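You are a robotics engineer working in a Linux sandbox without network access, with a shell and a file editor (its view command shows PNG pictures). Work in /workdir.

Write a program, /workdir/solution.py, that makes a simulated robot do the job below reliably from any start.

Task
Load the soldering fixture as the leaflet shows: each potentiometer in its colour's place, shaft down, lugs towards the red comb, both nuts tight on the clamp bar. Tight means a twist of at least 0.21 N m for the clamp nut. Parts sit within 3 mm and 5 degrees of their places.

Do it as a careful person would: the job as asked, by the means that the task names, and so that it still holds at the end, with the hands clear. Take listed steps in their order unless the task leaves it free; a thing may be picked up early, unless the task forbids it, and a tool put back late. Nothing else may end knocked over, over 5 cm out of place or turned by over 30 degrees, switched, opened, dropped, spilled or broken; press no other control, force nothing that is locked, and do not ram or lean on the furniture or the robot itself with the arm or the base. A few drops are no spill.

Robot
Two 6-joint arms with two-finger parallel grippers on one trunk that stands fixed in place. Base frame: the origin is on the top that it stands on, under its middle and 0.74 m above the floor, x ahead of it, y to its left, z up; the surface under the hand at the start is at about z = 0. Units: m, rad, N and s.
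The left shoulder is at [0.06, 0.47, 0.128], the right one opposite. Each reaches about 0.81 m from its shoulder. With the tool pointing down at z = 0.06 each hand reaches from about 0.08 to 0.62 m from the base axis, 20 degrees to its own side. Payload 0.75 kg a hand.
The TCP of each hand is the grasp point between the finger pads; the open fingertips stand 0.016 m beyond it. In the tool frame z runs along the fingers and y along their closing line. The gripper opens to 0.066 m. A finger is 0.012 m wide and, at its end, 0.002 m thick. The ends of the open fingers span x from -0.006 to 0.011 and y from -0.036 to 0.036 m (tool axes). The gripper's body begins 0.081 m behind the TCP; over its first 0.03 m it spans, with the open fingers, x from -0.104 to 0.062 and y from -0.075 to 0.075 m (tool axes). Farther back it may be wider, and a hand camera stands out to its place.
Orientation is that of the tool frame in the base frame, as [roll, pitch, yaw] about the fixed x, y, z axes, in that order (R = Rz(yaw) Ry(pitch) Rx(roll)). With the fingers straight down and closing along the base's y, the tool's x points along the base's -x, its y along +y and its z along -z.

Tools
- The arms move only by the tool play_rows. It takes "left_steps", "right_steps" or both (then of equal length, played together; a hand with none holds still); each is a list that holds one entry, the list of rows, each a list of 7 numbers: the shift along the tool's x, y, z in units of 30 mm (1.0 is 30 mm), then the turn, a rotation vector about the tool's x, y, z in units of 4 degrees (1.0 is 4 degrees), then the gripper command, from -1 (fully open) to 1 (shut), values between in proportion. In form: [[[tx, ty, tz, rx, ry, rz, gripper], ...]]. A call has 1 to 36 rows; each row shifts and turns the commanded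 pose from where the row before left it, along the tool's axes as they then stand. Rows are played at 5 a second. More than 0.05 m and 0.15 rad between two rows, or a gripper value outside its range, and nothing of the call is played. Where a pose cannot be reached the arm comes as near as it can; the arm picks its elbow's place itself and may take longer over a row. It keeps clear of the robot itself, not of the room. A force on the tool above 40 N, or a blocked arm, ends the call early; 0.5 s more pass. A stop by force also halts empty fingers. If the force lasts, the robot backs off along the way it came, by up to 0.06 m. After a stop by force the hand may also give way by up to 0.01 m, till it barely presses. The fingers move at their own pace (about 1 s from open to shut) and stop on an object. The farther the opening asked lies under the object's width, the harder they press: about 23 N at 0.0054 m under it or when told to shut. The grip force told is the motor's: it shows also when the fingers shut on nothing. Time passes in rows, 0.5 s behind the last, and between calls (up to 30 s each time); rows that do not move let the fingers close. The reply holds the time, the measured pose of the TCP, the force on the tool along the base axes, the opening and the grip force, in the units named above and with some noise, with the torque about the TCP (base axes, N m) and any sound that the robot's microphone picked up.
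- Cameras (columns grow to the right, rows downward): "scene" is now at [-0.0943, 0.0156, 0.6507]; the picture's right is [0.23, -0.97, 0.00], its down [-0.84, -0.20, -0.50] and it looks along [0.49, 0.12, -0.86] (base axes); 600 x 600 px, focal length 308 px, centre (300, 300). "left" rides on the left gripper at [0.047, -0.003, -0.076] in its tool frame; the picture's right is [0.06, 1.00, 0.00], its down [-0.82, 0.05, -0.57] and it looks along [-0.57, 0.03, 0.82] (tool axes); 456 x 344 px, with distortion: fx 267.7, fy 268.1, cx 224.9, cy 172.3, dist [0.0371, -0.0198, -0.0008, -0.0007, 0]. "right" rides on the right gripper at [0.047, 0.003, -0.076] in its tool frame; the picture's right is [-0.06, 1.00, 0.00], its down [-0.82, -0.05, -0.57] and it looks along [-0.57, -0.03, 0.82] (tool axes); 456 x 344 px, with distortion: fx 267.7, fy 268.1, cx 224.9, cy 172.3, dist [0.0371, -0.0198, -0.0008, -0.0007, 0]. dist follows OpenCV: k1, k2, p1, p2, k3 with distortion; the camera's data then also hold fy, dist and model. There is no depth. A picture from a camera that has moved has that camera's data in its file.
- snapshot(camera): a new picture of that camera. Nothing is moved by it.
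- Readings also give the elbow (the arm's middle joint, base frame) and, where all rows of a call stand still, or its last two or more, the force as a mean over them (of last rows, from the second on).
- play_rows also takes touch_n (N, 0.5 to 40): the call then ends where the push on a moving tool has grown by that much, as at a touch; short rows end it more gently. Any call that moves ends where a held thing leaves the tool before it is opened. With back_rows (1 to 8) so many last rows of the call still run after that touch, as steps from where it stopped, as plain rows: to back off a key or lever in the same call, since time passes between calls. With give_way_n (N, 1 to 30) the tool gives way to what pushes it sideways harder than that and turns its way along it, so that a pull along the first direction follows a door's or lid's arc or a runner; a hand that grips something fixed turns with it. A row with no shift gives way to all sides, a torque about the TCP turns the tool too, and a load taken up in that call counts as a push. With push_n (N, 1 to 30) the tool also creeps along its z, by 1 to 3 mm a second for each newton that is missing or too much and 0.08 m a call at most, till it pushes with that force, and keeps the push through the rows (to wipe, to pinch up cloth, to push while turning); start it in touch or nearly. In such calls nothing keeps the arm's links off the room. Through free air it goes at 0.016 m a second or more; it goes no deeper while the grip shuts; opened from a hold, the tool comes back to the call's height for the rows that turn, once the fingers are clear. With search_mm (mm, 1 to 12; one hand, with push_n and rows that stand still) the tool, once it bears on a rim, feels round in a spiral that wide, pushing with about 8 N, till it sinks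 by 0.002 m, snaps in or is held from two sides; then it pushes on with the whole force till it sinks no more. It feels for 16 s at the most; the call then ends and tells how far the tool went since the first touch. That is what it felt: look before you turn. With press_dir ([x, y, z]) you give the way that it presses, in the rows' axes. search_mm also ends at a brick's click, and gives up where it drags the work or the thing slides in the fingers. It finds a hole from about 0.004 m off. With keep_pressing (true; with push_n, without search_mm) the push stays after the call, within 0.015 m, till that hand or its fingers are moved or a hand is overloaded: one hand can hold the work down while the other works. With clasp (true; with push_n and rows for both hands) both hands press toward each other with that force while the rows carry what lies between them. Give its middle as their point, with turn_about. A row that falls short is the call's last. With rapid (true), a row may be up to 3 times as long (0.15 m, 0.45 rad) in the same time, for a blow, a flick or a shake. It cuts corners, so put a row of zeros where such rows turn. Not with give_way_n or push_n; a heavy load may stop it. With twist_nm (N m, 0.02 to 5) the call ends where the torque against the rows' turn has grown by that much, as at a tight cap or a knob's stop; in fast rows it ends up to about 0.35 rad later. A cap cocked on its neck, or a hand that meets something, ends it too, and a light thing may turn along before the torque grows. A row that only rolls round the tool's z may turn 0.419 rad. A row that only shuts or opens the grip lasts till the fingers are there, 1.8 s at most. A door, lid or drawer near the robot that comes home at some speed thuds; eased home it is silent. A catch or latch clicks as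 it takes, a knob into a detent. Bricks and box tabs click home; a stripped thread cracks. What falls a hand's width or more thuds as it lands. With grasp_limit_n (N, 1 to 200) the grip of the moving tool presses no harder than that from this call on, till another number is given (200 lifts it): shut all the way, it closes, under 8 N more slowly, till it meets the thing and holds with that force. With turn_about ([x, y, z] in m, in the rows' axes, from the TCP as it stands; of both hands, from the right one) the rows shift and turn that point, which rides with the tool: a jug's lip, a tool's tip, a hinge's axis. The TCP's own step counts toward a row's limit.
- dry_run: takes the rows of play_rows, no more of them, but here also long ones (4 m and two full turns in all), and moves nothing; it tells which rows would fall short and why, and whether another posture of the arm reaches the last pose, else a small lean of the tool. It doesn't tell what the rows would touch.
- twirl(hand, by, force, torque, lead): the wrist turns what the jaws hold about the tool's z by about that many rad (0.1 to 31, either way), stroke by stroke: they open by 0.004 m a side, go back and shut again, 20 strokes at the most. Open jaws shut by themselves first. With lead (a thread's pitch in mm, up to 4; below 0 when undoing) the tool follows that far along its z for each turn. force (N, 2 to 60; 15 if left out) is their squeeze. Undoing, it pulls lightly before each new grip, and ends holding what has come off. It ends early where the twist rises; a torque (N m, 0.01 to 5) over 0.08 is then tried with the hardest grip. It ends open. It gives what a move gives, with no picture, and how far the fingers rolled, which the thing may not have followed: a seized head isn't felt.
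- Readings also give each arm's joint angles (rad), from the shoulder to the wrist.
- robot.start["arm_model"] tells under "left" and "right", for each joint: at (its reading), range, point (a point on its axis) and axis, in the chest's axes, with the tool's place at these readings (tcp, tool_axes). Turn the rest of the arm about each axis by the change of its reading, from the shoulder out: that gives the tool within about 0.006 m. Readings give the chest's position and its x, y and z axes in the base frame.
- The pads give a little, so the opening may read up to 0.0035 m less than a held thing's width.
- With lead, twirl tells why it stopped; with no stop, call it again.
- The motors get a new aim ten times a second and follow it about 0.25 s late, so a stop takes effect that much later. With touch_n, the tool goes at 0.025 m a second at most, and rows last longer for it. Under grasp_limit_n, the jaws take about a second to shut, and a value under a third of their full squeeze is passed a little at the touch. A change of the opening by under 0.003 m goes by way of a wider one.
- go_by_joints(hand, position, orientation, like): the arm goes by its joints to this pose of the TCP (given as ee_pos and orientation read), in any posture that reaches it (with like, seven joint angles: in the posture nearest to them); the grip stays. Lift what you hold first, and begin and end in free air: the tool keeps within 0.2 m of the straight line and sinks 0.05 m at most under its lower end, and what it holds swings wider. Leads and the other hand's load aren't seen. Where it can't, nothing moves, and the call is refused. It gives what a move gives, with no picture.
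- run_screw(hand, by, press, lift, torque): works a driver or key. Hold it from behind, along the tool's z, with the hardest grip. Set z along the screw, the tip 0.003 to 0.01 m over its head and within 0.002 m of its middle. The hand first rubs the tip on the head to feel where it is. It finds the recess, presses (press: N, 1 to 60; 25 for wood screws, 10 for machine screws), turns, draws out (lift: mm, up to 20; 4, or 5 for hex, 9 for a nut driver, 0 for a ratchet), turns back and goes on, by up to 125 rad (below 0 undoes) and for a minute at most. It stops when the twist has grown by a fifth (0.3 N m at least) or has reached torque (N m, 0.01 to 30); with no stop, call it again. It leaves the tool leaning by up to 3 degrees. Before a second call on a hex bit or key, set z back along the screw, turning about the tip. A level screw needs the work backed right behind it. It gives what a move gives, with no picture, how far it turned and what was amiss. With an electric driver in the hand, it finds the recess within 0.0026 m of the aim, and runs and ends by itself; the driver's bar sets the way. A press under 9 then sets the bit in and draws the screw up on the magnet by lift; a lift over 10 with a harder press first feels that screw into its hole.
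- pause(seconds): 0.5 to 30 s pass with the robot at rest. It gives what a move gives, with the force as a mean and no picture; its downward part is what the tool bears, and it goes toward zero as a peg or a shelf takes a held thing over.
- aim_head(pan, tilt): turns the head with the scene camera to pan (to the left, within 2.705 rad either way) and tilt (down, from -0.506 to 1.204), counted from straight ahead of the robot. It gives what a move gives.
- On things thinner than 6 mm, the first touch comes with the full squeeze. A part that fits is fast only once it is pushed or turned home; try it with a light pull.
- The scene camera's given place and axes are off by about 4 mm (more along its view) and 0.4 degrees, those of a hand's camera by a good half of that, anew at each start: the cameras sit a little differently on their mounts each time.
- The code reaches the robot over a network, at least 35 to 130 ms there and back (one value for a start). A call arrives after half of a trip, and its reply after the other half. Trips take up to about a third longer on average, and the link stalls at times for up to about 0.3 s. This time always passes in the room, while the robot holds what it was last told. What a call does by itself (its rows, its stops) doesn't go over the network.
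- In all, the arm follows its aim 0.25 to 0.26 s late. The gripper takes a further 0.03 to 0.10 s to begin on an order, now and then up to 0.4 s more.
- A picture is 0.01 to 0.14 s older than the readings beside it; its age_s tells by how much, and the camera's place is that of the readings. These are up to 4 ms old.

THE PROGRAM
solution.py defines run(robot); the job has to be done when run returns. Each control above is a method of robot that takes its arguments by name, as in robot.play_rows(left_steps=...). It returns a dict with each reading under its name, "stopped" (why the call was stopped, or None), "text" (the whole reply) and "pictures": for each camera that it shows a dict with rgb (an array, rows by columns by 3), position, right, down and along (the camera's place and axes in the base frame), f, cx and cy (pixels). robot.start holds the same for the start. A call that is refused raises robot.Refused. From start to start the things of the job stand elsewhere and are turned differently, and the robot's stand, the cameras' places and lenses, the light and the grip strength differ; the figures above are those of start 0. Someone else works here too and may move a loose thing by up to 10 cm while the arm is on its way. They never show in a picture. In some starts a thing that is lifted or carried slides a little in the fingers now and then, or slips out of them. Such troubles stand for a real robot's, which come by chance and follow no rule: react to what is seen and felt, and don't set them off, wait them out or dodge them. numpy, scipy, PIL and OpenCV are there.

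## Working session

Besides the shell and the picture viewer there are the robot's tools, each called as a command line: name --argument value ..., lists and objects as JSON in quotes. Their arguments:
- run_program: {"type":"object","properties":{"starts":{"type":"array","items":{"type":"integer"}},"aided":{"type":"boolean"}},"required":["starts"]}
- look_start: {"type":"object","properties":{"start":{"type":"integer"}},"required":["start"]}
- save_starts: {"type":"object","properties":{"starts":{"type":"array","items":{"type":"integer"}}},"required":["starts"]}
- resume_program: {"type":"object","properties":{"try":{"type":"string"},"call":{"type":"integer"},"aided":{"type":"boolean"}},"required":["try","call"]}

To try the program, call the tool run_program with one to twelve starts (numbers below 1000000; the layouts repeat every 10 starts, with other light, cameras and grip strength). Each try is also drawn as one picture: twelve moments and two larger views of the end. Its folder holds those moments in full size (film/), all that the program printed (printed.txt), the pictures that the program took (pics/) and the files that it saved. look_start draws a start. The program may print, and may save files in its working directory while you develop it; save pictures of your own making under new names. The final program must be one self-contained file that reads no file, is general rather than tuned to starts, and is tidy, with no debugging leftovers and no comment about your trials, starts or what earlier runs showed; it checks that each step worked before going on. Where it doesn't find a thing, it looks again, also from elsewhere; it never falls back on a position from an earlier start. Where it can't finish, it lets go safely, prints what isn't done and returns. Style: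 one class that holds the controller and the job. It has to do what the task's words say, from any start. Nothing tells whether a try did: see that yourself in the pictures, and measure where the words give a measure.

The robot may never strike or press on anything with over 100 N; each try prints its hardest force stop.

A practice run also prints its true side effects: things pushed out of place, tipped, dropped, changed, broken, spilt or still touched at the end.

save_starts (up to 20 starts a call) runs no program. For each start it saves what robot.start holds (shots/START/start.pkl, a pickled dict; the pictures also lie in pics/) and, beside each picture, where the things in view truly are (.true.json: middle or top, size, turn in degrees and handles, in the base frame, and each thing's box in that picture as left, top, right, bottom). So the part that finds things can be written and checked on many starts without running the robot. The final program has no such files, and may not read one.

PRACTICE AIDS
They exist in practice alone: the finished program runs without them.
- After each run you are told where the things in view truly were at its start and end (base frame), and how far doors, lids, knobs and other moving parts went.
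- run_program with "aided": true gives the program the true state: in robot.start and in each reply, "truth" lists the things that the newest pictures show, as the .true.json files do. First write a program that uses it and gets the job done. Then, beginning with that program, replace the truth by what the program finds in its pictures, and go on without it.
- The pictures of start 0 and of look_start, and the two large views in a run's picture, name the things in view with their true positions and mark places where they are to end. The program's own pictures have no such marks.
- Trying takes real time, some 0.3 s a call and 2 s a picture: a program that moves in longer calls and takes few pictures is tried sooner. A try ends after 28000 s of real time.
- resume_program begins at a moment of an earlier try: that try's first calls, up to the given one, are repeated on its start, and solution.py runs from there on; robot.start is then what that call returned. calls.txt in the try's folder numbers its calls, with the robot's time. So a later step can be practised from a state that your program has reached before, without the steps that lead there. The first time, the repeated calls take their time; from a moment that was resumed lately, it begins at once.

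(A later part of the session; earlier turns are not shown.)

```bash
cd /workdir && wc -l src/*.py && cat src/00_head.py src/10_shapes.py
```

```text
   122 src/00_head.py
   228 src/10_shapes.py
   469 src/20_class.py
   292 src/25_find.py
   148 src/30_motion.py
   121 src/35_plan.py
   142 src/40_look.py
   528 src/50_handle.py
   208 src/60_job.py
  2258 total
"""Load the soldering fixture: nest bar, comb, eight potentiometers, clamp bar and two nuts.

The arms' readings are too coarse for these fits, so one Kalman state holds the arms' calibration,
the cameras' mounts and the pose of every part, and each picture refines it by matching the parts'
outlines. The joints are driven against their friction to the angles that this state asks for.
"""
from collections import Counter, defaultdict, namedtuple
from contextlib import suppress
from functools import lru_cache
from itertools import islice, product, takewhile
from types import SimpleNamespace

import cv2
import numpy as np
from scipy.sparse.csgraph import dijkstra
from scipy.spatial import ConvexHull
from scipy.spatial.transform import Rotation

MM = 0.001
DEG = np.pi / 180
SIDE = {"left": 1, "right": -1}
UPPER_ARM, ELBOW_OFFSET, FOREARM, WRIST_TO_TCP = 0.3, 0.05955, 0.3, 0.1997
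FULL_OPENING = 0.066
GAMMA = 1.6  # an edge lies true in about linear light, where the cameras blur it
LIFTING_REACH, LOWERING_REACH = 0.51, 0.56  # from the shoulder, with the heavy nest bar

# Fixture frame, in mm: origin on the table midway between the studs, x along the bars, -y to the comb.
PLATE_TOP, STUD_X, STUD_TOP = 12, 142, 67
PIN_X, PIN_Y, PIN_TOP = 124, -65.4, 24
NEST_TOP, SHAFT, POT_TOP, CLAMP_TOP = 22, 20, 32, 14
BODY = np.array([0, 0, 26 * MM])  # the middle of a potentiometer's body, from the end of its shaft
PLACES_X = (np.arange(8) - 3.5) * 31
PLACE_COLOURS = ("green", "green", "blue", "green", "blue", "blue", "green", "blue")
BENCH_X, BENCH_Y = (-460, 450), (-400, 290)
COLOURS = ("green", "blue")
BARS = ("nest", "comb", "clamp")
ENDS = (-1, 1)
WIDTH = {"nest": 28, "comb": 14, "clamp": 14, "nut": 29.4, "green": 16, "blue": 16}
HEIGHT = {"nest": NEST_TOP, "comb": 28, "clamp": CLAMP_TOP}
KNURL, PITCH = 0.6 * MM, 1 * MM
LEANS = (0, 10, -10, 20, -20, 30, -30, 40, -40)

# What a hand does with a part: brings it to its seat, sets it on a spot, drags it along a way, or else turns it over.
Move = namedtuple("Move", "hand grasp seat spot way", defaults=[None] * 3)


def frame(position=(0, 0, 0), turn=(0, 0, 0)):
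    pose = np.eye(4)
    pose[:3, :3] = cv2.Rodrigues(np.asarray(turn, float))[0]
    pose[:3, 3] = position
    return pose


def shift(x=0.0, y=0.0, z=0.0):
    return frame((x, y, z))


def spin(x=0.0, y=0.0, z=0.0):
    return frame(turn=(x, y, z))


def inverse(pose):
    back = np.eye(4)
    back[:3, :3] = pose[:3, :3].T
    back[:3, 3] = -pose[:3, 3] @ pose[:3, :3]
    return back


def apply(pose, points):
    return np.asarray(points) @ pose[:3, :3].T + pose[:3, 3]


def turn_of(pose):
    return Rotation.from_matrix(pose[:3, :3]).as_rotvec()


def yaw_of(pose):
    return np.arctan2(pose[1, 0] - pose[0, 1], pose[0, 0] + pose[1, 1])


def lean_of(pose):
    """How far a tool pose is from pointing straight down."""
    return np.arccos(np.clip(-pose[2, 2], -1, 1))


def twist_of(pose):
    return np.r_[pose[:3, 3], turn_of(pose)]


def in_units(spread):
    """Three lengths in mm and three angles in degrees, in m and rad."""
    return np.multiply(spread, [MM] * 3 + [DEG] * 3)


def ramp(rows):
    """Shares of a move, row by row, with a gentle start and end."""
    count = np.arange(int(np.ceil(rows)) + (2 if rows > 1 else 0) or 1)
    steps = np.minimum(np.minimum(count, count[::-1]) + 1, 3)
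    return np.cumsum(steps) / steps.sum()


def wrap(angle):
    return (angle + np.pi) % (2 * np.pi) - np.pi


def unit(vectors):
    return vectors / np.maximum(np.linalg.norm(vectors, axis=-1, keepdims=True), 1e-12)


def adjoint(pose):
    """Maps a small shift and turn in the pose's own axes to a twist about the outer origin."""
    matrix = np.zeros((6, 6))
    matrix[:3, :3] = matrix[3:, 3:] = pose[:3, :3]
    matrix[:3, 3:] = np.cross(pose[:3, 3], pose[:3, :3].T).T
    return matrix


def tool_down(position, heading, lean=0.0):
    """Tool pose with the camera looking towards `heading` and the fingers leaning that way."""
    return frame(position, (0, 0, heading)) @ spin(y=np.pi - lean)


def box(x, y, z, bevel=0.0):
    """Corner points of a box given by its three spans, its edges rounded by `bevel`."""
    corners = np.array([(a, b, c) for a in x for b in y for c in z], float)
    if not bevel:
        return corners
    outward = np.sign(corners - corners.mean(axis=0))
    arcs = unit(np.array([(a, b, c) for a in (0, 1) for b in (0, 1) for c in (0, 1)][1:], float))
    return (corners[:, None] + bevel * outward[:, None] * (arcs - 1)).reshape(-1, 3)


def cylinder(x, y, z, diameter):
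    angles = np.arange(24) * np.pi / 12
    return np.array([(x + diameter / 2 * np.cos(a), y + diameter / 2 * np.sin(a), h) for a in angles for h in z])


def disc(x, y, z, diameter):
    return cylinder(x, y, (z - 0.01, z + 0.01), diameter)


def bulk(boxes, spacing=4):
    """A body for clearance checks: its boxes (given as low and high corner in mm) and points along their edges."""
    boxes = np.array(boxes, float)
    cloud = [np.roll((value, a, b), axis) for low, high in boxes for axis in range(3)
             for value in np.linspace(low[axis], high[axis], int((high - low)[axis] / spacing) + 2)
             for a in (low[axis - 2], high[axis - 2]) for b in (low[axis - 1], high[axis - 1])]
    return SimpleNamespace(boxes=boxes * MM, cloud=np.unique(cloud, axis=0) * MM)


def shape(solids, marks=(), unseen=(), above=-np.inf, spacing=4):
    """A part's bulk with samples of its edges. Solids and marks are (points in mm, tone) and convex."""
    samples, tones, owners = [], [], []
    for index, (points, tone) in enumerate([*solids, *marks]):
        hull = ConvexHull(points)
        normals = hull.equations[:, :3]
        for face, (corners, neighbours) in enumerate(zip(hull.simplices, hull.neighbors)):
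            for opposite, other in enumerate(neighbours):
                a, b = points[np.delete(corners, opposite)] * MM
                if other > face and normals[face] @ normals[other] < 0.9999 and max(a[2], b[2]) > above:
                    count = int(np.ceil(np.linalg.norm(b - a) / MM))
                    samples += [(a + (b - a) * (k + 0.5) / count, (b - a) / count, normals[face], normals[other])
                                for k in range(count)]
                    tones += [tone] * count
                    owners += [index if index < len(solids) else -1] * count
    model = bulk([(p.min(axis=0), p.max(axis=0)) for p in [points for points, _ in solids] + list(unseen)], spacing)
    model.at, model.along, model.face_a, model.face_b = np.array(samples).transpose(1, 0, 2)
    model.tone, model.owner, model.rank = np.array(tones), np.array(owners), np.arange(len(tones)) * 0.618034 % 1
    return model


def section(bar, quarter):
    """The width and height of a bar that has been rolled by so many quarter turns."""
    return np.roll([WIDTH[bar], HEIGHT[bar]], quarter) * MM


def rolled(bar, quarter):
    """A bar's pose when it lies on the table at the origin, rolled by so many quarter turns."""
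    return shift(z=section(bar, quarter)[1] / 2) @ spin(x=quarter * np.pi / 2) @ shift(z=-HEIGHT[bar] * MM / 2)


def quarter_of(up):
    """By how many quarter turns a bar is rolled, from the way up in its own axes."""
    return round(np.arctan2(up[1], up[2]) / (np.pi / 2)) % 4


def part_shapes():
    def holes(places, z, diameter):
        return [(disc(x, 0, z, diameter), "dark") for x in places]

    studs, pins, nest = (-STUD_X, STUD_X), (-PIN_X, PIN_X), box((-153, 153), (-14, 14), (0, NEST_TOP))
    nest_marks = holes(PLACES_X[:-1], NEST_TOP, 7.2) + holes(studs, NEST_TOP, 6.4) + [
        (box((x - 1.5, x + 1.5), (-13.5, -9.5), (NEST_TOP, 25)), "dark") for x in np.add.outer(PLACES_X, (-8.8, 8.8)).flat]
    shapes = {
        "plate": shape([(box((-160, 160), (-87.5, 36.5), (0, PLATE_TOP)), "dark")],
                       unseen=[cylinder(s * STUD_X, 0, (PLATE_TOP, STUD_TOP), 6) for s in ENDS]
                       + [cylinder(s * PIN_X, PIN_Y, (PLATE_TOP, PIN_TOP), 6) for s in ENDS]
                       + [box((-182, 182), (-37.5, -13.5), (0, 6))]),
        "nest": shape([], nest_marks, unseen=[nest]),
        "comb": shape([(box((-133, 133), (-7, 7), (0, 22)), "red")]
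                      + [(box((x - 12.5, x + 12.5), (-7, 7), (20, 28), 1), "red") for x in PLACES_X[1:] - 15.5],
                      holes(pins, 22, 6.6) + holes(pins, 0, 6.6), spacing=6),
        "clamp": shape([(box((-153, 153), (-7, 7), (0, CLAMP_TOP)), "orange")],
                       holes(studs, CLAMP_TOP, 6.7) + holes(studs, 0, 6.7)),
        "nut": shape([(cylinder(0, 0, (3.5, 15), 29.4), "dark")], [(disc(0, 0, 15, 6.4), "dark")],
                     unseen=[cylinder(0, 0, (0, 3.5), 16)]),
        "rack": shape([(box((-52, 52), (-100, 100), (0, 24)), "wood")]),
        "leaflet": shape([(box((-213, 213), (0, 3), (0, 302)), "pale")], spacing=12),
    }
    for quarter in range(4):
        width, height = section("nest", quarter)
        face = apply(inverse(rolled("nest", quarter)), box((-0.153, 0.153), (-width / 2, width / 2), (height - 1e-5, height))) / MM
        shapes["nest", quarter] = shape([], nest_marks + holes(PLACES_X, 0, 7.2) + holes(studs, 0, 6.4) + [(face, "shiny")], [nest])
    for colour in COLOURS:
        shapes[colour] = shape([(box((-8, 8), (-8, 8), (SHAFT, POT_TOP), 1.5), colour)],
                               [(disc(0, 0, POT_TOP, 10), "not " + colour)],
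                               unseen=[cylinder(0, 0, (0, SHAFT), 6), box((-6.5, 6.5), (-20, -8), (20, 21.5))])
    for s in ENDS:
        corners = [(2.6 + x * (5.2 + 0.2 * up), s * y, 16 - up)
                   for x in ENDS for up in (0, 36) for y in (0.04 * up, 0.5 + 0.44 * up)]
        shapes[f"finger{s}"] = shape([(np.array(corners), "dark")], above=0)
    return shapes


@lru_cache
def gripper_bulk(opening):
    """The fingers, rails, camera, bracket and wrist in the tool frame, for an opening in mm."""
    steps = (0, 4, 9, 14, 21, 30, 41, 54, 70, 97)
    fingers = [np.sort([(-2.8 - 0.2 * up, s * opening / 2, 16 - up),
                        (8 + 0.2 * up, s * (opening / 2 + min(1.5 + 0.43 * up, 34)), 16 - start)], axis=0)
               for s in ENDS for start, up in zip(steps, steps[1:])]
    return bulk(fingers + [((-32, -75, -108), (32, 75, -79)), ((25, -28, -115), (65, 28, -62)),
                           ((-106, -32, -170), (0, 32, -79)), ((-45, -45, -240), (45, 45, -105))], 400)


def grasp_at(pinch, depth, width, cost, makeshift=False, middle=2.6):
    """A way to hold a part: the tool's pose in the part's frame, the point pinched, the width there, and a cost.
    A makeshift one will do to move the part, but not to fit it."""
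    return SimpleNamespace(pose=pinch @ shift(-middle * MM, 0, -depth * MM), pinch=pinch, width=width, cost=cost, makeshift=makeshift)


def bar_grasps(bar, places):
    """Ways to hold a bar across, at these places along it and however it is rolled; at its middle only upright.
    Beside the middle the wrist best leans outwards, where it leaves room for the other hand."""
    found = []
    for quarter, x, heading, lean in product(range(4), places, (0, 180), LEANS):
        width, height = section(bar, quarter)
        pinch = inverse(rolled(bar, quarter)) @ tool_down((x * MM, 0, min(13 * MM, height - 3 * MM)), heading * DEG, lean * DEG)
        if x or not quarter:
            found.append(grasp_at(pinch, 9, width, bool(x) * (3 + abs(x) / 15 + abs(4 * pinch[0, 2] * np.sign(x) + 1.5)), bool(x)))
    return found


@lru_cache
def grasps(kind):
    """The ways to lift a part."""
    if kind in BARS:
        return [grasp for grasp in bar_grasps(kind, (0, -15.5, 15.5)) if grasp.pinch[0, 2] * grasp.pinch[0, 3] < 1e-6]
    if kind == "nut":
        return [grasp_at(tool_down((0, 0, 12 * MM), heading * DEG, lean * DEG), 9, WIDTH[kind] * MM, 0, middle=0)
                for heading, lean in product(range(0, 360, 30), LEANS)]
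    ways, found = [*product(range(0, 360, 90), (*range(-170, 190, 10), -45, 45)), *product(range(45, 360, 90), LEANS)], []
    for (heading, lean), (height, depth, cost) in product(ways, [(27.5, 11.5, 0), (28, 14, 1), (24, 14, 1.2)]):
        over_lugs, cornerwise = heading % 180 != 90, heading % 90 > 0
        pinch = tool_down((0, 0, (height + 2.5 * over_lugs * np.sin(lean * DEG) ** 2) * MM), heading * DEG, lean * DEG)
        grasp = grasp_at(pinch, depth, WIDTH[kind] * MM, cost + 0.7 * over_lugs + 4 * cornerwise, cornerwise)
        if not over_lugs or apply(grasp.pose, box((-2.8, 8), (0, 0), (-20, 16)) * MM)[:, 2].min() >= 22.5 * MM:
            found.append(grasp)
    return found


def pot_rests():
    """The turns in which a potentiometer stays on a level surface; in the last it barely does."""
    return [spin(y=s * np.pi / 2) for s in ENDS] + [spin(x=tilt * DEG) for tilt in (0, 50, -90, 180, 130)]


def pot_surface():
    """Points on a potentiometer with their normals, areas and looks: body, disc, lug board, shaft or lug."""
    grid = np.arange(-7, 8, 2)
    patches = []
    for s, a, b in product(ENDS, grid, grid):
        patches.append(((a, b, 26 + 6 * s), (0, 0, s), 4, 0 if np.hypot(a, b) > 4 + s else 2 - s))
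        if abs(b) < 6:
            patches += [((8 * s, a, 26 + b), (s, 0, 0), 4, 0), ((a, 8 * s, 26 + b), (0, s, 0), 4, 0)]
    for s, x, y in product(ENDS, (-5, -2.5, 0, 2.5, 5), (-9.1, -10.7, -12.5, -14.5, -16.3, -19.5)):
        on_board = y > -13 and (x % 5 or y != -10.7)
        if on_board or x % 5 == 0:
            patches.append(((x, y, 20.7 + 0.7 * s), (0, 0, s), 5, 2 if on_board else 4))
    patches += [((x, -13, 20.7), (0, -1, 0), 7, 2) for x in (-5, -2.5, 0, 2.5, 5)]
    for angle, z in product(np.arange(8) * np.pi / 4, range(1, SHAFT, 2)):
        patches.append(((3 * np.cos(angle), 3 * np.sin(angle), z), (np.cos(angle), np.sin(angle), 0), 4.7, 3))
    points, normals, areas, looks = map(np.array, zip(*patches))
    return SimpleNamespace(points=points * MM - BODY, normals=normals, areas=areas * MM ** 2, looks=looks)


def tone_of(rgb, tone):
    """A value that is about one higher on a surface of this tone than beside it."""
    red, green, blue = rgb[..., 0], rgb[..., 1], rgb[..., 2]
    if tone.startswith("not "):
        return -tone_of(rgb, tone[4:])
    if tone == "blue":
        return 2 * (blue - red) / (blue + red + 20)
    if tone == "green":
        return 3.5 * (2 * green - red - blue) / (2 * green + red + blue + 40)
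    if tone == "red":
        return 2 * (red - green) / (red + green + 20)
    if tone == "orange":
        return 1.8 * (red - blue) / (red + blue + 20)
    if tone == "wood":
        return 3 * (red - blue) / (red + blue + 20)
    if tone in ("pale", "shiny"):
        return np.log(red + 8) * (1 if tone == "pale" else 3)
    return -1.6 * np.log((red + green + blue) / 3 + 8)


def crossings(starts, ends, boxes):
    """Where each line, counted from 0 at its start to 1 at its end, enters each box."""
    step = (ends - starts)[:, None]
    step = np.where(np.abs(step) < 1e-9, 1e-9, step)
    low, high = (boxes[:, 0] - starts) / step, (boxes[:, 1] - starts) / step
    enter, leave = np.minimum(low, high).max(axis=2), np.maximum(low, high).min(axis=2)
    return np.where((enter < leave) & (leave > 0), enter, np.inf)


def least_distance(points, boxes):
    """Between points and boxes that are given along matching axes; below zero inside."""
    outside = np.maximum(boxes[..., 0, :] - points, points - boxes[..., 1, :])
    deepest = outside.max(axis=-1)
    return np.where(deepest > 0, np.linalg.norm(np.maximum(outside, 0), axis=-1), deepest)


def merged(bodies):
    """Many (pose, bulk) as one cloud and one list of boxes, for `distance`."""
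    return SimpleNamespace(cloud=np.vstack([apply(pose, body.cloud) for pose, body in bodies]),
                           to_local=np.array([inverse(pose)[:3] for pose, body in bodies for _ in body.boxes]),
                           boxes=np.vstack([body.boxes for _, body in bodies]))


def distance(pose, body, others, limit=0.03):
    """The gap between a bulk at a pose and merged bodies, up to a limit."""
    low, high = body.boxes[:, 0].min(axis=0), body.boxes[:, 1].max(axis=0)
    points = apply(inverse(pose), others.cloud)
    points = points[np.all((points > low - limit) & (points < high + limit), axis=1)]
    centre = others.to_local @ pose @ np.r_[(low + high) / 2, 1]
    near = least_distance(centre, others.boxes) < np.linalg.norm(high - low) / 2 + limit
    relative = others.to_local[near] @ pose
    own = body.cloud @ relative[:, :, :3].transpose(0, 2, 1) + relative[:, None, :, 3]
    return min(least_distance(points[:, None], body.boxes).min(initial=limit),
               least_distance(own, others.boxes[near, None]).min(initial=limit))
```

```bash
cd /workdir && cat src/20_class.py src/25_find.py
```

```text
class FixtureLoader:
    """The controller of both arms and the job."""

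    MATCH = 0.55  # the share of an outline that must fit
    TOUCH = 6  # N of upward force that friction alone does not give
    STROKE, EASING = 5.0, 1.5  # rad on a nut: one stroke, and the way back from tight that frees the clamp bar
    TORQUE = 0.42  # N m at the wrist, with its friction and a reserve, on a tight nut
    ARM_SPREAD = np.r_[np.array([0.7, 0.7, 1.0, 3, 3, 3]) * DEG, [7 * MM] * 3, [0.4 * DEG] * 3]
    PLAY_SPREAD = np.r_[[0.6 * MM] * 3, [0.15 * DEG] * 3]
    MOUNT_SPREAD = np.r_[[2.5 * MM] * 3, [0.25 * DEG] * 3]
    SCENE_SPREAD = np.r_[4 * MM, 4 * MM, 7 * MM, [0.45 * DEG] * 3]

    UPPER_ARM_BULK = bulk([((-15, -60, -30), (30, 60, 310)), ((0, -55, 270), (95, 55, 330))], 400)
    FOREARM_BULK = bulk([((-35, -45, -20), (35, 45, 330))], 60)
    TRUNK_BULK = bulk([((-55, -55, 0), (55, 55, 25)), ((-55, -36, 0), (36, 36, 115)),
                       ((-105, -30, 90), (-10, 30, 270)), ((-170, -30, 270), (-70, 30, 480))], 30)
    BASE_BULK = bulk([((-105, -48, 0), (105, 48, 20)), ((-48, -105, 0), (48, 105, 20)), ((-80, -80, 0), (80, 80, 20)),
                      ((-195, -60, 0), (72, 60, 80)), ((-50, -75, 0), (50, 75, 150))], 15)
    UNKNOWN_POT_BULK = bulk([((-17, -17, 0), (17, 17, 34))])
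    LEAFLET_BULK = bulk([((-218, 0, 0), (218, 120, 307))], 12)
    WALLS_BULK = bulk([((-900, -900, 0), (-460, 900, 900)), ((-900, 375, 0), (900, 900, 900))], 2000)
    CLUTTER_BULK = bulk([((-460, 215, 0), (-335, 375, 50)), ((-345, 300, 0), (-225, 375, 50)), ((240, 305, 0), (350, 375, 50)),
                         ((335, 215, 0), (580, 375, 50)), ((450, -130, 0), (900, 140, 14)), ((461, -120, 0), (900, 130, 45)),
                         ((580, 195, 0), (900, 375, 70)), ((580, 230, 0), (900, 375, 270))], 15)

    # Points in the tool frame, and how far the robot itself keeps each from the foot of its arm.
    KEEP_OFF = np.array([(0, 38, -31, 150), (0, -38, -31, 150), (64, 24, -78, 118), (64, -24, -78, 118), (-86, 0, -137, 166)]) * MM

    RISING_LAG = np.array([-2.5, 0, -3.5, -2, -3, -1.5]) * 1e-3
    FALLING_LAG = np.array([2.5, 4, 10.5, 3, 5.5, 3]) * 1e-3
    POSTURES = np.array([(-2.2, 2.2), (-1.2, 1.12), (0.55, 2.95), (-2.0, 2.0), (0.3, 2.08), (-2.92, 2.92)])

    def __init__(self, robot):
        self.robot = robot
        self.shapes = part_shapes()
        self.random = np.random.default_rng(0)
        self.state, self.covariance, self.slots = np.zeros(0), np.zeros((0, 0)), {}
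        self.things, self.count = {}, 0
        self.surface = pot_surface()
        self.arms = {hand: self.new_arm(hand) for hand in SIDE}
        self.set_slot("scene", self.SCENE_SPREAD)
        self.todo, self.uncalibrated = self.steps(), ["right", "left"]
        self.tried, self.handled, self.setbacks, self.goal = [], set(), [], np.eye(4)

    # ------------------------------------------------------------------ kinematics

    def new_arm(self, hand):
        start = self.robot.start
        model = start["arm_model"][hand]
        signs = np.array([-SIDE[hand], 1, 1, -SIDE[hand], 1, -SIDE[hand]])
        joints = [0, 1, 3, 4, 5, 6]
        self.set_slot(hand, self.ARM_SPREAD)
        self.set_slot(hand + " play", self.PLAY_SPREAD)
        self.set_slot(hand + " mount", self.MOUNT_SPREAD)
        q = signs * np.array(start[hand + "_joint angles"])[joints]
        return SimpleNamespace(
            shoulder=np.add(model["point"][1], start["chest position"]), signs=signs, joints=joints,
            q=q, seen_q=q, aim=q, aim_known=False, rising=np.ones(6, bool), learnt=np.zeros(6),
            grip=-1.0, opening=start[hand + "_opening"], push=0.0, twist=0.0,
            mount=inverse(self.read_pose(start, hand)) @ self.picture_pose(start["pictures"][hand]))

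    @staticmethod
    def read_pose(reply, hand):
        return frame(reply[hand + "_ee_pos"], Rotation.from_euler("xyz", reply[hand + "_orientation"]).as_rotvec())

    def links(self, hand, q):
        """Frames at the base, shoulder, elbow, forearm, wrist and TCP for these joint angles."""
        base = frame(self.arms[hand].shoulder, (0, 0, q[0]))
        shoulder = base @ spin(y=q[1])
        elbow = shoulder @ frame((ELBOW_OFFSET, 0, UPPER_ARM), (0, q[2], 0))
        forearm = elbow @ spin(z=q[3])
        wrist = forearm @ frame((0, 0, FOREARM), (0, q[4], 0))
        return base, shoulder, elbow, forearm, wrist, wrist @ frame((0, 0, WRIST_TO_TCP), (0, 0, q[5]))

    def joint_twists(self, hand, q):
        links = self.links(hand, q)
        axes = np.array([link[:3, axis] for link, axis in zip(links, (2, 1, 1, 2, 1, 2))])
        return np.vstack([np.cross([link[:3, 3] for link in links], axes).T, axes.T])

    def solve(self, hand, pose):
        """Joint angles (elbow up, wrist unflipped) that read as this pose, or None out of reach."""
        x, y, z = apply(pose, (0, 0, -WRIST_TO_TCP)) - self.arms[hand].shoulder
        upper, bend = np.hypot(UPPER_ARM, ELBOW_OFFSET), np.arctan2(ELBOW_OFFSET, UPPER_ARM)
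        cosine = (x * x + y * y + z * z - upper ** 2 - FOREARM ** 2) / (2 * upper * FOREARM)
        if abs(cosine) > 1:
            return None
        fold = np.arccos(cosine)
        base = np.arctan2(y, x)
        shoulder = np.arctan2(np.hypot(x, y), z) - np.arctan2(FOREARM * np.sin(fold), upper + FOREARM * cosine) - bend
        wrist = inverse(spin(z=base) @ spin(y=shoulder + fold + bend)) @ pose
        return np.array([base, shoulder, fold + bend, np.arctan2(wrist[1, 2], wrist[0, 2]),
                         np.arccos(np.clip(wrist[2, 2], -1, 1)), np.arctan2(wrist[2, 1], -wrist[2, 0])])

    def footing(self, hand):
        """How the arm stands off the frame that the pictures are measured in."""
        return frame(self.value(hand)[6:9], self.value(hand)[9:])

    def tool(self, hand, q=None):
        """Where the tool truly is at these readings, as far as is known."""
        error, play = self.value(hand), self.value(hand + " play")
        read = self.links(hand, (self.arms[hand].q if q is None else q) + error[:6])[-1]
        return self.footing(hand) @ read @ frame(play[:3], play[3:])

    def joints_for(self, hand, pose):
        """The readings at which the tool truly has this pose, or None."""
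        error, play = self.value(hand), self.value(hand + " play")
        q = self.solve(hand, inverse(self.footing(hand)) @ pose @ inverse(frame(play[:3], play[3:])))
        return None if q is None else q - error[:6]

    # ------------------------------------------------------------------ what is known

    def value(self, name):
        return self.state[self.slots[name]]

    def set_slot(self, name, spread):
        """Gives the state a fresh, independent block of unknowns."""
        if name not in self.slots:
            self.slots[name] = slice(len(self.state), len(self.state) + len(spread))
            self.state = np.pad(self.state, (0, len(spread)))
            self.covariance = np.pad(self.covariance, (0, len(spread)))
        self.state[self.slots[name]] = 0
        self.covariance[self.slots[name]] = self.covariance[:, self.slots[name]] = 0
        self.loosen(name, spread)

    def loosen(self, name, spread, about=None):
        """Adds uncertainty; for a thing it may be given in the axes of a frame that rides on it."""
        root = np.diag(spread) if about is None else adjoint(about) * spread
        self.covariance[self.slots[name], self.slots[name]] += root @ root.T

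    def put(self, name, kind, pose, spread, hand=None):
        """Notes a thing at a pose, in the room or in a hand's tool frame; spread is in mm and degrees."""
        self.things[name] = SimpleNamespace(kind=kind, anchor=pose, hand=hand, examined=bool(hand) or kind not in COLOURS, seated=False)
        self.set_slot(name, in_units(spread))

    def forget(self, name):
        gone = self.slots.pop(name)
        keep = np.delete(np.arange(len(self.state)), gone)
        self.state, self.covariance = self.state[keep], self.covariance[np.ix_(keep, keep)]
        self.slots = {key: slot if slot.start < gone.start else slice(slot.start - 6, slot.stop - 6)
                      for key, slot in self.slots.items()}
        del self.things[name]

    def belief(self):
        """A copy of all that is known, to come back to."""
        return self.state.copy(), self.covariance.copy(), dict(self.things)

    def come_back(self, belief):
        self.state, self.covariance, self.things = (part.copy() for part in belief)

    def named(self, *kinds):
        return [name for name, thing in self.things.items() if thing.kind in kinds]

    def unexamined(self):
        """The potentiometers and bars of which only the place is known, but not how they lie."""
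        return [name for name in self.named(*COLOURS, *BARS) if not self.things[name].examined]

    def local_pose(self, name):
        return self.things[name].anchor @ frame(self.value(name)[:3], self.value(name)[3:])

    def pose(self, name):
        hand = self.things[name].hand
        return self.tool(hand) @ self.local_pose(name) if hand else self.local_pose(name)

    def quarter(self, name):
        """By how many quarter turns a bar is rolled as it lies, or would be if the hand that holds it pointed down."""
        return quarter_of(self.local_pose(name)[2, :3] * (-1 if self.things[name].hand else 1))

    def tool_twists(self, hand):
        """How each unknown moves the tool."""
        twists = np.zeros((6, len(self.state)))
        twists[:, self.slots[hand]] = np.hstack([self.joint_twists(hand, self.arms[hand].q + self.value(hand)[:6]),
                                                 np.eye(6)])
        twists[:, self.slots[hand + " play"]] = adjoint(self.tool(hand))
        return twists

    def thing_twists(self, name):
        hand = self.things[name].hand
        twists = self.tool_twists(hand) if hand else np.zeros((6, len(self.state)))
        twists[:, self.slots[name]] = adjoint(self.pose(name))
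        return twists

    # ------------------------------------------------------------------ cameras

    @staticmethod
    def picture_pose(picture):
        axes = np.column_stack([picture["right"], picture["down"], picture["along"]])
        return frame(picture["position"], Rotation.from_matrix(axes).as_rotvec())

    def make_view(self, camera, picture):
        rgb = cv2.GaussianBlur(picture["rgb"].astype(np.float32), (0, 0), 0.5)
        sample = rgb[::4, ::4].reshape(-1, 3)
        grey = np.median(sample[(sample.min(axis=1) > 0.65 * sample.max(axis=1)) & (sample[:, 1] >= np.median(sample))], axis=0)
        view = SimpleNamespace(
            camera=camera, slot="scene" if camera == "scene" else None,
            rgb=rgb * (140 / grey), noise=0.6 if camera == "scene" else 0.3,
            bias=(0.6, 0.6, 0.6) if camera == "scene" else (0.12, 0.12, 0.25),
            given=self.picture_pose(picture), focal=np.array([picture["f"], picture.get("fy", picture["f"])]),
            centre=np.array([picture["cx"], picture["cy"]]), lens=np.array(picture.get("dist", np.zeros(5)), float))
        for hand, arm in self.arms.items():
            kept = np.exp(-np.abs(arm.q - arm.seen_q) @ [2, 2, 2, 1, 1, 1])
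            slot = self.slots[hand + " play"]
            self.state[slot] *= kept
            self.covariance[slot] *= kept
            self.covariance[:, slot] *= kept
            self.loosen(hand + " play", self.PLAY_SPREAD * np.sqrt(1 - kept ** 2))
            arm.seen_q = arm.q
        return view

    def keep(self, view):
        """Lets a hand's picture stay in use after the arm has moved on."""
        view.given, view.slot = self.eye(view), "kept"
        self.set_slot("kept", in_units([1.2, 1.2, 1.2, 0.25, 0.25, 0.25]))

    def eye(self, view):
        """The camera's true pose."""
        if view.slot:
            return view.given @ frame(self.value(view.slot)[:3], self.value(view.slot)[3:])
        return self.tool(view.camera) @ self.mount(view.camera)

    def mount(self, hand):
        error = self.value(hand + " mount")
        return self.arms[hand].mount @ frame(error[:3], error[3:])

    def eye_twists(self, view):
        twists = np.zeros((6, len(self.state))) if view.slot else self.tool_twists(view.camera)
        twists[:, self.slots[view.slot or view.camera + " mount"]] = adjoint(self.eye(view))
        return twists

    @staticmethod
    def pixels(view, points):
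        """Pixels of points in the camera's frame."""
        flat = np.clip(points[..., :2] / np.maximum(points[..., 2:], 1e-4), -1.5, 1.5)
        x, y = flat[..., 0], flat[..., 1]
        k1, k2, p1, p2, _ = view.lens
        r2 = x * x + y * y
        radial = 1 + k1 * r2 + k2 * r2 * r2
        bent = np.stack([x * radial + 2 * p1 * x * y + p2 * (r2 + 2 * x * x),
                         y * radial + 2 * p2 * x * y + p1 * (r2 + 2 * y * y)], axis=-1)
        return bent * view.focal + view.centre

    def on_level(self, view, pixels, height):
        """Where the rays through these pixels meet a level plane."""
        flat = cv2.undistortPoints(((np.reshape(pixels, (-1, 1, 2)) - view.centre) / view.focal), np.eye(3), view.lens)
        eye = self.eye(view)
        rays = np.pad(flat[:, 0], ((0, 0), (0, 1)), constant_values=1) @ eye[:3, :3].T
        return eye[:3, 3] + rays * ((height - eye[2, 3]) / np.minimum(rays[:, 2:], -1e-3))

    def free_pixels(self, view, margin=3):
        """The part of a picture that the camera's own fingers leave free."""
        free = np.ones(view.rgb.shape[:2], np.uint8)
        if view.camera in SIDE:
            to_camera = inverse(self.mount(view.camera))
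            for s in (-1, 1):
                corners = np.array([(16.5, 20, -28), (8, 0, 16), (-2.8, 0, 16), (-15, 2, -40)]) * MM
                corners[:, 1] = s * (corners[:, 1] + self.arms[view.camera].opening / 2)
                outer, near, far, inner = self.pixels(view, apply(to_camera, corners))
                knuckle = near + (outer - near) * 46 / max(outer[1] - near[1], 1)
                outline = [near, far, far + 4 * (inner - far), (228 + s * 500, 700), knuckle + (s * 500, -15), knuckle]
                cv2.fillPoly(free, [np.int32(outline)], 0)
        return cv2.erode(free, np.ones((2 * margin + 1,) * 2, np.uint8), borderValue=0)

    def arm_bodies(self, hand, q=None, opening=None):
        """(pose, bulk) of an arm's upper arm, forearm and gripper."""
        q = self.arms[hand].q if q is None else q
        _, shoulder, elbow, *_ = self.footing(hand) @ self.links(hand, q + self.value(hand)[:6])
        opening = self.arms[hand].opening if opening is None else opening
        return [(shoulder, self.UPPER_ARM_BULK), (elbow, self.FOREARM_BULK),
                (self.tool(hand, q), gripper_bulk(round(opening / MM)))]

    def bodies(self, skip):
        """(pose, bulk) of all that is known but the arms and things named in `skip`."""
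        vague = set(self.unexamined()) - set(BARS)
        found = [(self.pose(name), self.UNKNOWN_POT_BULK if name in vague else self.shapes[thing.kind])
< truncated lines 274-534 >
...elf.MATCH:
                self.forget(kind)
            else:
                self.come_back(before)
        return kind in self.things

    def fit_bar(self, views, name, pose, spread):
        """Fits a bar in each roll and way round that looks much like this pose; yields merit and belief where it matches."""
        before, half = self.belief(), shift(z=HEIGHT[name] * MM / 2)
        upright = pose @ half @ spin(x=-quarter_of(pose[2, :3]) * np.pi / 2)
        for quarter, flip in product(range(2 if name == "clamp" else 4), range(2 if name == "nest" else 1)):
            self.put(name, name, upright @ spin(z=flip * np.pi) @ spin(x=quarter * np.pi / 2) @ inverse(half), [0] * 6)
            self.loosen(name, in_units(spread), inverse(self.pose(name)) @ upright)
            self.things[name].examined = False
            if (match := self.fit(views, [name], [name]).get(name, 0)) >= self.MATCH:
                yield (match - 0.5) * sum(len(edge.pixel) for edge in self.outlines(views, [name])), self.belief()
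            self.come_back(before)

    def identify_bar(self, views, name):
        """Finds how a bar lies, from a picture from the head and close ones. True if a pose fits them."""
        pose, before, half = self.pose(name), self.belief(), shift(z=HEIGHT[name] * MM / 2)
        ray = self.eye(views[0])[:3, 3] - pose[:3, 3]
        guesses = [shift(*rise * ray / ray[2]) @ pose @ half @ spin(x=roll) @ inverse(half) for rise, roll in product((0, 0.04), (0, np.pi / 4))]
        options = [option for guess in guesses for option in self.fit_bar(views, name, guess, [12, 10, 12, 8, 3, 2.5])]
        if not options:
            return False
        self.come_back(max(options, key=lambda option: option[0])[1])
        pose = self.pose(name)
        self.come_back(before)
        options += self.fit_bar(views, name, pose, [3, 2, 3, 4, 0.6, 0.4])
        merit, belief = max(options, key=lambda option: option[0])
        self.come_back(belief)
        self.things[name].examined = True
        return merit > 60

    def find_leaflet(self, view):
        """The leaflet leans behind the plate; its outline tells just where."""
        self.put("leaflet", "leaflet", self.pose("plate") @ frame((0, 0.175, 0), (-30 * DEG, 0, 0)), [14, 14, 2, 0.5, 0.3, 2])
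        before = self.belief()
        seen = self.fit([view], ["leaflet"], ["leaflet"]).get("leaflet", 0) >= self.MATCH
        pose = self.pose("leaflet") @ shift(y=0 if seen else -0.015)
        self.come_back(before)
        self.put("leaflet", "leaflet", pose, [0] * 6)

    def new_name(self, kind):
        self.count += 1
        return f"{kind} {self.count}"

    def colour_spots(self, view, colour):
        """Pixels of the patches of this colour that have a potentiometer's size and lie on the bench."""
        strength, eye, clear = tone_of(view.rgb, colour), self.eye(view), self.free_pixels(view)
        mask = cv2.morphologyEx(np.uint8(strength > 0.26), cv2.MORPH_CLOSE, np.ones((2, 2)))
        _, labels, stats, centres = cv2.connectedComponentsWithStats(mask)
        points = self.on_level(view, centres, 0.02)
        depth = apply(inverse(eye), points)[:, 2]
        sizes = stats[:, 4] / (0.016 * view.focal[0] / depth) ** 2
        for label in np.flatnonzero(sizes[1:] > 8) + 1:
            cv2.fillConvexPoly(clear, cv2.convexHull(cv2.findNonZero(np.uint8(labels == label))), 0)
        likely = (0.25 < sizes) & (sizes < 4.5) & (stats[:, 4] >= 5) & self.on_bench(points) & ((view.camera == "scene") | (depth < 0.45))
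        likely &= ~self.hidden(eye[:3, 3], points, {view.camera, *self.things} - {"leaflet"})
        return [centres[k] for k in np.flatnonzero(likely) if strength[labels == k].max() > 0.38 and clear[labels == k].mean() > 0.8]

    def pot_pixel(self, view, name):
        """Where a potentiometer's body should show, and its size there."""
        point = apply(inverse(self.eye(view)) @ self.pose(name), BODY)
        return self.pixels(view, point), 0.016 * view.focal[0] / max(point[2], 0.02)

    def offsets(self, view, name, spots):
        """How far from a potentiometer's body the rays through these pixels pass."""
        origin = self.eye(view)[:3, 3]
        rays = unit(self.on_level(view, spots, 0) - origin) if spots else np.zeros((0, 3))
        return np.linalg.norm(np.cross(rays, apply(self.pose(name), BODY) - origin), axis=1)

    def spot_pots(self, view):
        """Notes the potentiometers that are new in this picture and forgets the loose ones that have gone."""
        for colour in COLOURS:
            spots, vague = self.colour_spots(view, colour), self.unexamined()
            claimed = np.zeros(len(spots), bool)
            for name in set(self.named(*COLOURS)) - set(self.named(colour)):
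                claimed |= self.offsets(view, name, spots) < 0.01
            for name in sorted(self.named(colour), key=lambda name: (name in vague) + self.offsets(view, name, spots).min(initial=1)):
                offsets = self.offsets(view, name, spots)
                if name in vague and np.any(offsets + claimed < 0.038):
                    self.note_pot(name, colour, view, spots[np.argmin(offsets + claimed)])
                elif (name in vague and np.any(offsets < 0.022)) or self.has_gone(view, name):
                    self.forget(name)
                    continue
                claimed |= self.offsets(view, name, spots) < 0.022
            while not claimed.all():
                self.note_pot(name := self.new_name(colour), colour, view, spots[claimed.argmin()])
                claimed |= self.offsets(view, name, spots) < 0.022

    def note_pot(self, name, colour, view, pixel):
        """Notes a potentiometer of which only the place in a picture is known."""
        self.put(name, colour, shift(*self.on_level(view, pixel, 0.02)[0, :2]), [6, 6, 6, 1, 1, 1])

    def has_gone(self, view, name):
        """Whether a loose potentiometer's place is in plain sight and shows nothing of its colour."""
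        thing, (pixel, size) = self.things[name], self.pot_pixel(view, name)
        inside = np.all((pixel > 1.5 * size) & (pixel < np.subtract(view.rgb.shape[1::-1], 1.5 * size)))
        if thing.hand or thing.seated or size < 5 or not inside:
            return False
        free = cv2.getRectSubPix(np.float32(self.uncovered(view, [name, "plate"])), (int(1.5 * size) + 1,) * 2, tuple(pixel))
        return free.min() > 0.5 and tone_of(cv2.getRectSubPix(view.rgb, (int(size),) * 2, tuple(pixel)), thing.kind).max() < 0.3

    def spot_nuts(self, view):
        """Notes the dark discs of a nut's size that are new in this picture."""
        rgb, shown, cells = self.plan_view(view, 0.011, self.named(*COLOURS))
        light = np.where(shown, rgb.max(axis=2), np.median(rgb[shown]))
        radius = np.hypot(*np.meshgrid(*[np.arange(-26, 27, 2)] * 2))
        inner, ring = radius < 12.5, np.abs(radius - 22) < 3.5
        score = cv2.filter2D(np.log(light + 8), -1, ring / ring.sum() - inner / inner.sum(), borderType=cv2.BORDER_REPLICATE)
        score = np.pad(score[13:-13, 13:-13], 13)
        while score.max() > 0.35:
            row, column = np.unravel_index(score.argmax(), score.shape)
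            cv2.circle(score, (int(column), int(row)), 12, 0, -1)
            patch = light[row - 13:row + 14, column - 13:column + 14]
            if np.percentile(patch[inner], 88) < 0.68 * np.percentile(patch[ring], 30) and self.on_bench(cells[row, column]):
                name = self.new_name("nut")
                self.put(name, "nut", shift(*cells[row, column, :2]), [3, 3, 0.05, 0.05, 0.05, 0.05])
                if self.fit([view], [name], [name]).get(name, 0) < self.MATCH:
                    self.forget(name)

    def pot_evidence(self, view, name):
        """For each pixel, how much it speaks for body, disc, lug board, shaft and lug."""
        rgb, size = view.rgb, self.pot_pixel(view, name)[1]
        coloured = np.clip(8 * (tone_of(rgb, self.things[name].kind) - 0.33), -2, 2)
        light = np.log(rgb.mean(axis=2) + 8)
        around = np.log(cv2.medianBlur(np.uint8(rgb.mean(axis=2).clip(0, 255)), 2 * int(size) + 1) + 8.0)
        brown = np.minimum.reduce([8 * tone_of(rgb, "wood") - 1.1, 20 * tone_of(rgb, "red"), (140 - rgb[..., 1]) / 15])
        tinted = np.ptp(rgb, axis=2) > 0.22 * rgb.max(axis=2)
        shaft = np.clip(8 * cv2.GaussianBlur(np.abs(light - around), (0, 0), size / 25) - 0.5, -0.5, 0.5)
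        lug = np.clip(14 * (light - cv2.GaussianBlur(light, (0, 0), size / 9)) - 0.4, -0.8, 1.5)
        disc = np.clip(3 * (light - np.log(70)), -1.5, 0.6) - np.maximum(coloured, 0)
        board = np.clip(brown, -1.5, 2) * self.uncovered(view, ["plate", "nest", *self.named(*COLOURS)])
        fields = np.stack([coloured, disc, board, np.where(tinted, -0.5, shaft), np.where(coloured > 0, -1, lug)])
        return np.pad(fields * self.free_pixels(view), ((0, 0), (1, 1), (1, 1)))

    def pot_scores(self, view, evidence, poses):
        """The evidence that a potentiometer's visible surface gathers at each of these poses."""
        eye, surface = self.eye(view), self.surface
        turns, centres = poses[:, :3, :3], poses[:, :3] @ np.r_[BODY, 1]
        origin = np.einsum("hji,hj->hi", turns, eye[:3, 3] - centres)
        sight = origin[:, None] - surface.points
        facing = np.maximum(np.einsum("hpi,pi->hp", unit(sight), surface.normals), 0)
        half = np.array([7.7, 7.7, 5.7]) * MM
        low, high = (-half - surface.points) / (sight + 1e-9), (half - surface.points) / (sight + 1e-9)
        enter, leave = np.minimum(low, high).max(axis=2), np.maximum(low, high).min(axis=2)
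        points = (surface.points @ turns.transpose(0, 2, 1) + centres[:, None] - eye[:3, 3]) @ eye[:3, :3]
        column, row = np.clip(self.pixels(view, points).round() + 1, 0, np.subtract(evidence.shape[:0:-1], 1)).astype(int).T
        weights = facing * ((enter > leave) | (leave < 0)) * surface.areas / points[..., 2] ** 2
        return np.sum(weights * evidence[surface.looks, row.T, column.T], axis=1) * view.focal[0] ** 2

    def pot_judge(self, views, name):
        """A function that tells how well each of some poses of a potentiometer explains these pictures."""
        seen = [(view, self.pot_evidence(view, name), self.pot_pixel(view, name)[1]) for view in views]
        return lambda poses: sum(self.pot_scores(view, evidence, poses) / size ** 2 for view, evidence, size in seen)

    def best_twin(self, name, judge):
        """The best of the poses that give a potentiometer's body its present outline, and by how much it is better."""
        twins = np.array([self.pose(name) @ shift(*BODY) @ spin(y=flip * np.pi) @ spin(z=quarter * np.pi / 2) @ shift(*-BODY)
                          for flip in range(2) for quarter in range(4)])
        scores = judge(twins) + [min(self.lowest(self.things[name].kind, twin) / 0.005 + 0.8, 0) for twin in twins]
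        return twins[scores.argmax()], scores.max() - scores[0]

    def lowest(self, kind, pose):
        return apply(pose, self.shapes[kind].cloud)[:, 2].min()

    def pot_guesses(self, view, name, pixel, judge):
        """Poses for a potentiometer whose body shows at a pixel, one from each way to rest, the best first."""
        colour, ray = self.things[name].kind, unit(self.on_level(view, pixel, 0)[0] - self.eye(view)[:3, 3])
        found = []
        for rest in pot_rests():
            height = -self.lowest(colour, rest @ shift(*-BODY))
            poses = np.array([frame(self.on_level(view, pixel, height + up * MM)[0], (0, 0, yaw * DEG)) @ rest
                              for up in (0, 12, 24, 34) for yaw in range(0, 360, 10)])
            for width in (1, 0.8, 0.6, 0.45, 0.3):
                poses = np.repeat(poses[np.argsort(-judge(poses @ shift(*-BODY)))[:8]], 12, axis=0)
                noise = self.random.normal(size=(len(poses), 7)) * width * (np.arange(len(poses)) % 12 > 0)[:, None]
                poses[:, :3, :3] = Rotation.from_rotvec(noise[:, :3] * 7 * DEG).as_matrix() @ poses[:, :3, :3]
                poses[:, :3, 3] += noise[:, 3:6] * 0.8 * MM + noise[:, 6:] * ray * 4 * MM
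            scores = judge(poses := poses @ shift(*-BODY))
            found.append((scores.max(), poses[scores.argmax()]))
        return [pose for _, pose in sorted(found, key=lambda pair: -pair[0])]

    def fit_pot(self, views, name, guess, spread):
        """Fits a potentiometer's outline from a guess whose spread is given about its body, in the room's axes."""
        self.put(name, self.things[name].kind, guess, [0] * 6)
        self.loosen(name, in_units(spread), inverse(guess) @ shift(*apply(guess, BODY)))
        return self.fit(views, [name], [name]).get(name, 0)

    def identify(self, views, name):
        """Finds how a potentiometer stands or lies, from close pictures. True if a pose fits them."""
        view, colour = views[-1], self.things[name].kind
        offsets = self.offsets(view, name, spots := self.colour_spots(view, colour))
        if offsets.min(initial=1) > 0.026:
            return False
        judge, free = self.pot_judge(views, name), [2.5, 2.5, 2.5, 6, 6, 6]
        before, options = self.belief(), []
        for guess in self.pot_guesses(view, name, spots[offsets.argmin()], judge)[:3]:
            match = self.fit_pot(views, name, guess, free)
            twin, _ = self.best_twin(name, judge)
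            options.append((judge(twin[None])[0] + match, twin))
            self.come_back(before)
        match = self.fit_pot(views, name, max(options, key=lambda option: option[0])[1], free)
        if self.bring_to_rest(views, name, match) < self.MATCH:
            return False
        self.things[name].examined = True
        self.spot_pots(view)
        return True

    def bring_to_rest(self, views, name, match):
        """Fits a potentiometer anew as resting on the table, squarely if it may be, unless that matches clearly worse
        or something else bears it."""
        kind, pose, before = self.things[name].kind, self.pose(name), self.belief()
        others = merged(self.bodies([*SIDE, *self.named(*COLOURS)]))
        centre, up = apply(pose, BODY), max(np.vstack([pose[:3, :3].T, -pose[:3, :3].T]), key=lambda axis: axis[2])
        square = shift(*centre) @ frame(turn=unit(np.cross(up, (0, 0, 1))) * np.arccos(min(up[2], 1))) @ shift(*-centre) @ pose
        for rest, tilt, most, allowance in ((square, 0.3, 20, 0.18), (pose, 2, 90, 0.08)):
            gap = self.lowest(kind, rest)
            borne = distance(shift(z=-gap) @ rest, self.shapes[kind], others) < -0.3 * MM
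            if up[2] > np.cos(most * DEG) and gap < (1.5 if borne else 4) * MM:
                resting = self.fit_pot(views, name, shift(z=-gap) @ rest, [1.5, 1.5, 0.3, tilt, tilt, 2])
                if resting > max(match - allowance, min(match, self.MATCH)):
                    return resting
                self.come_back(before)
        return match
```

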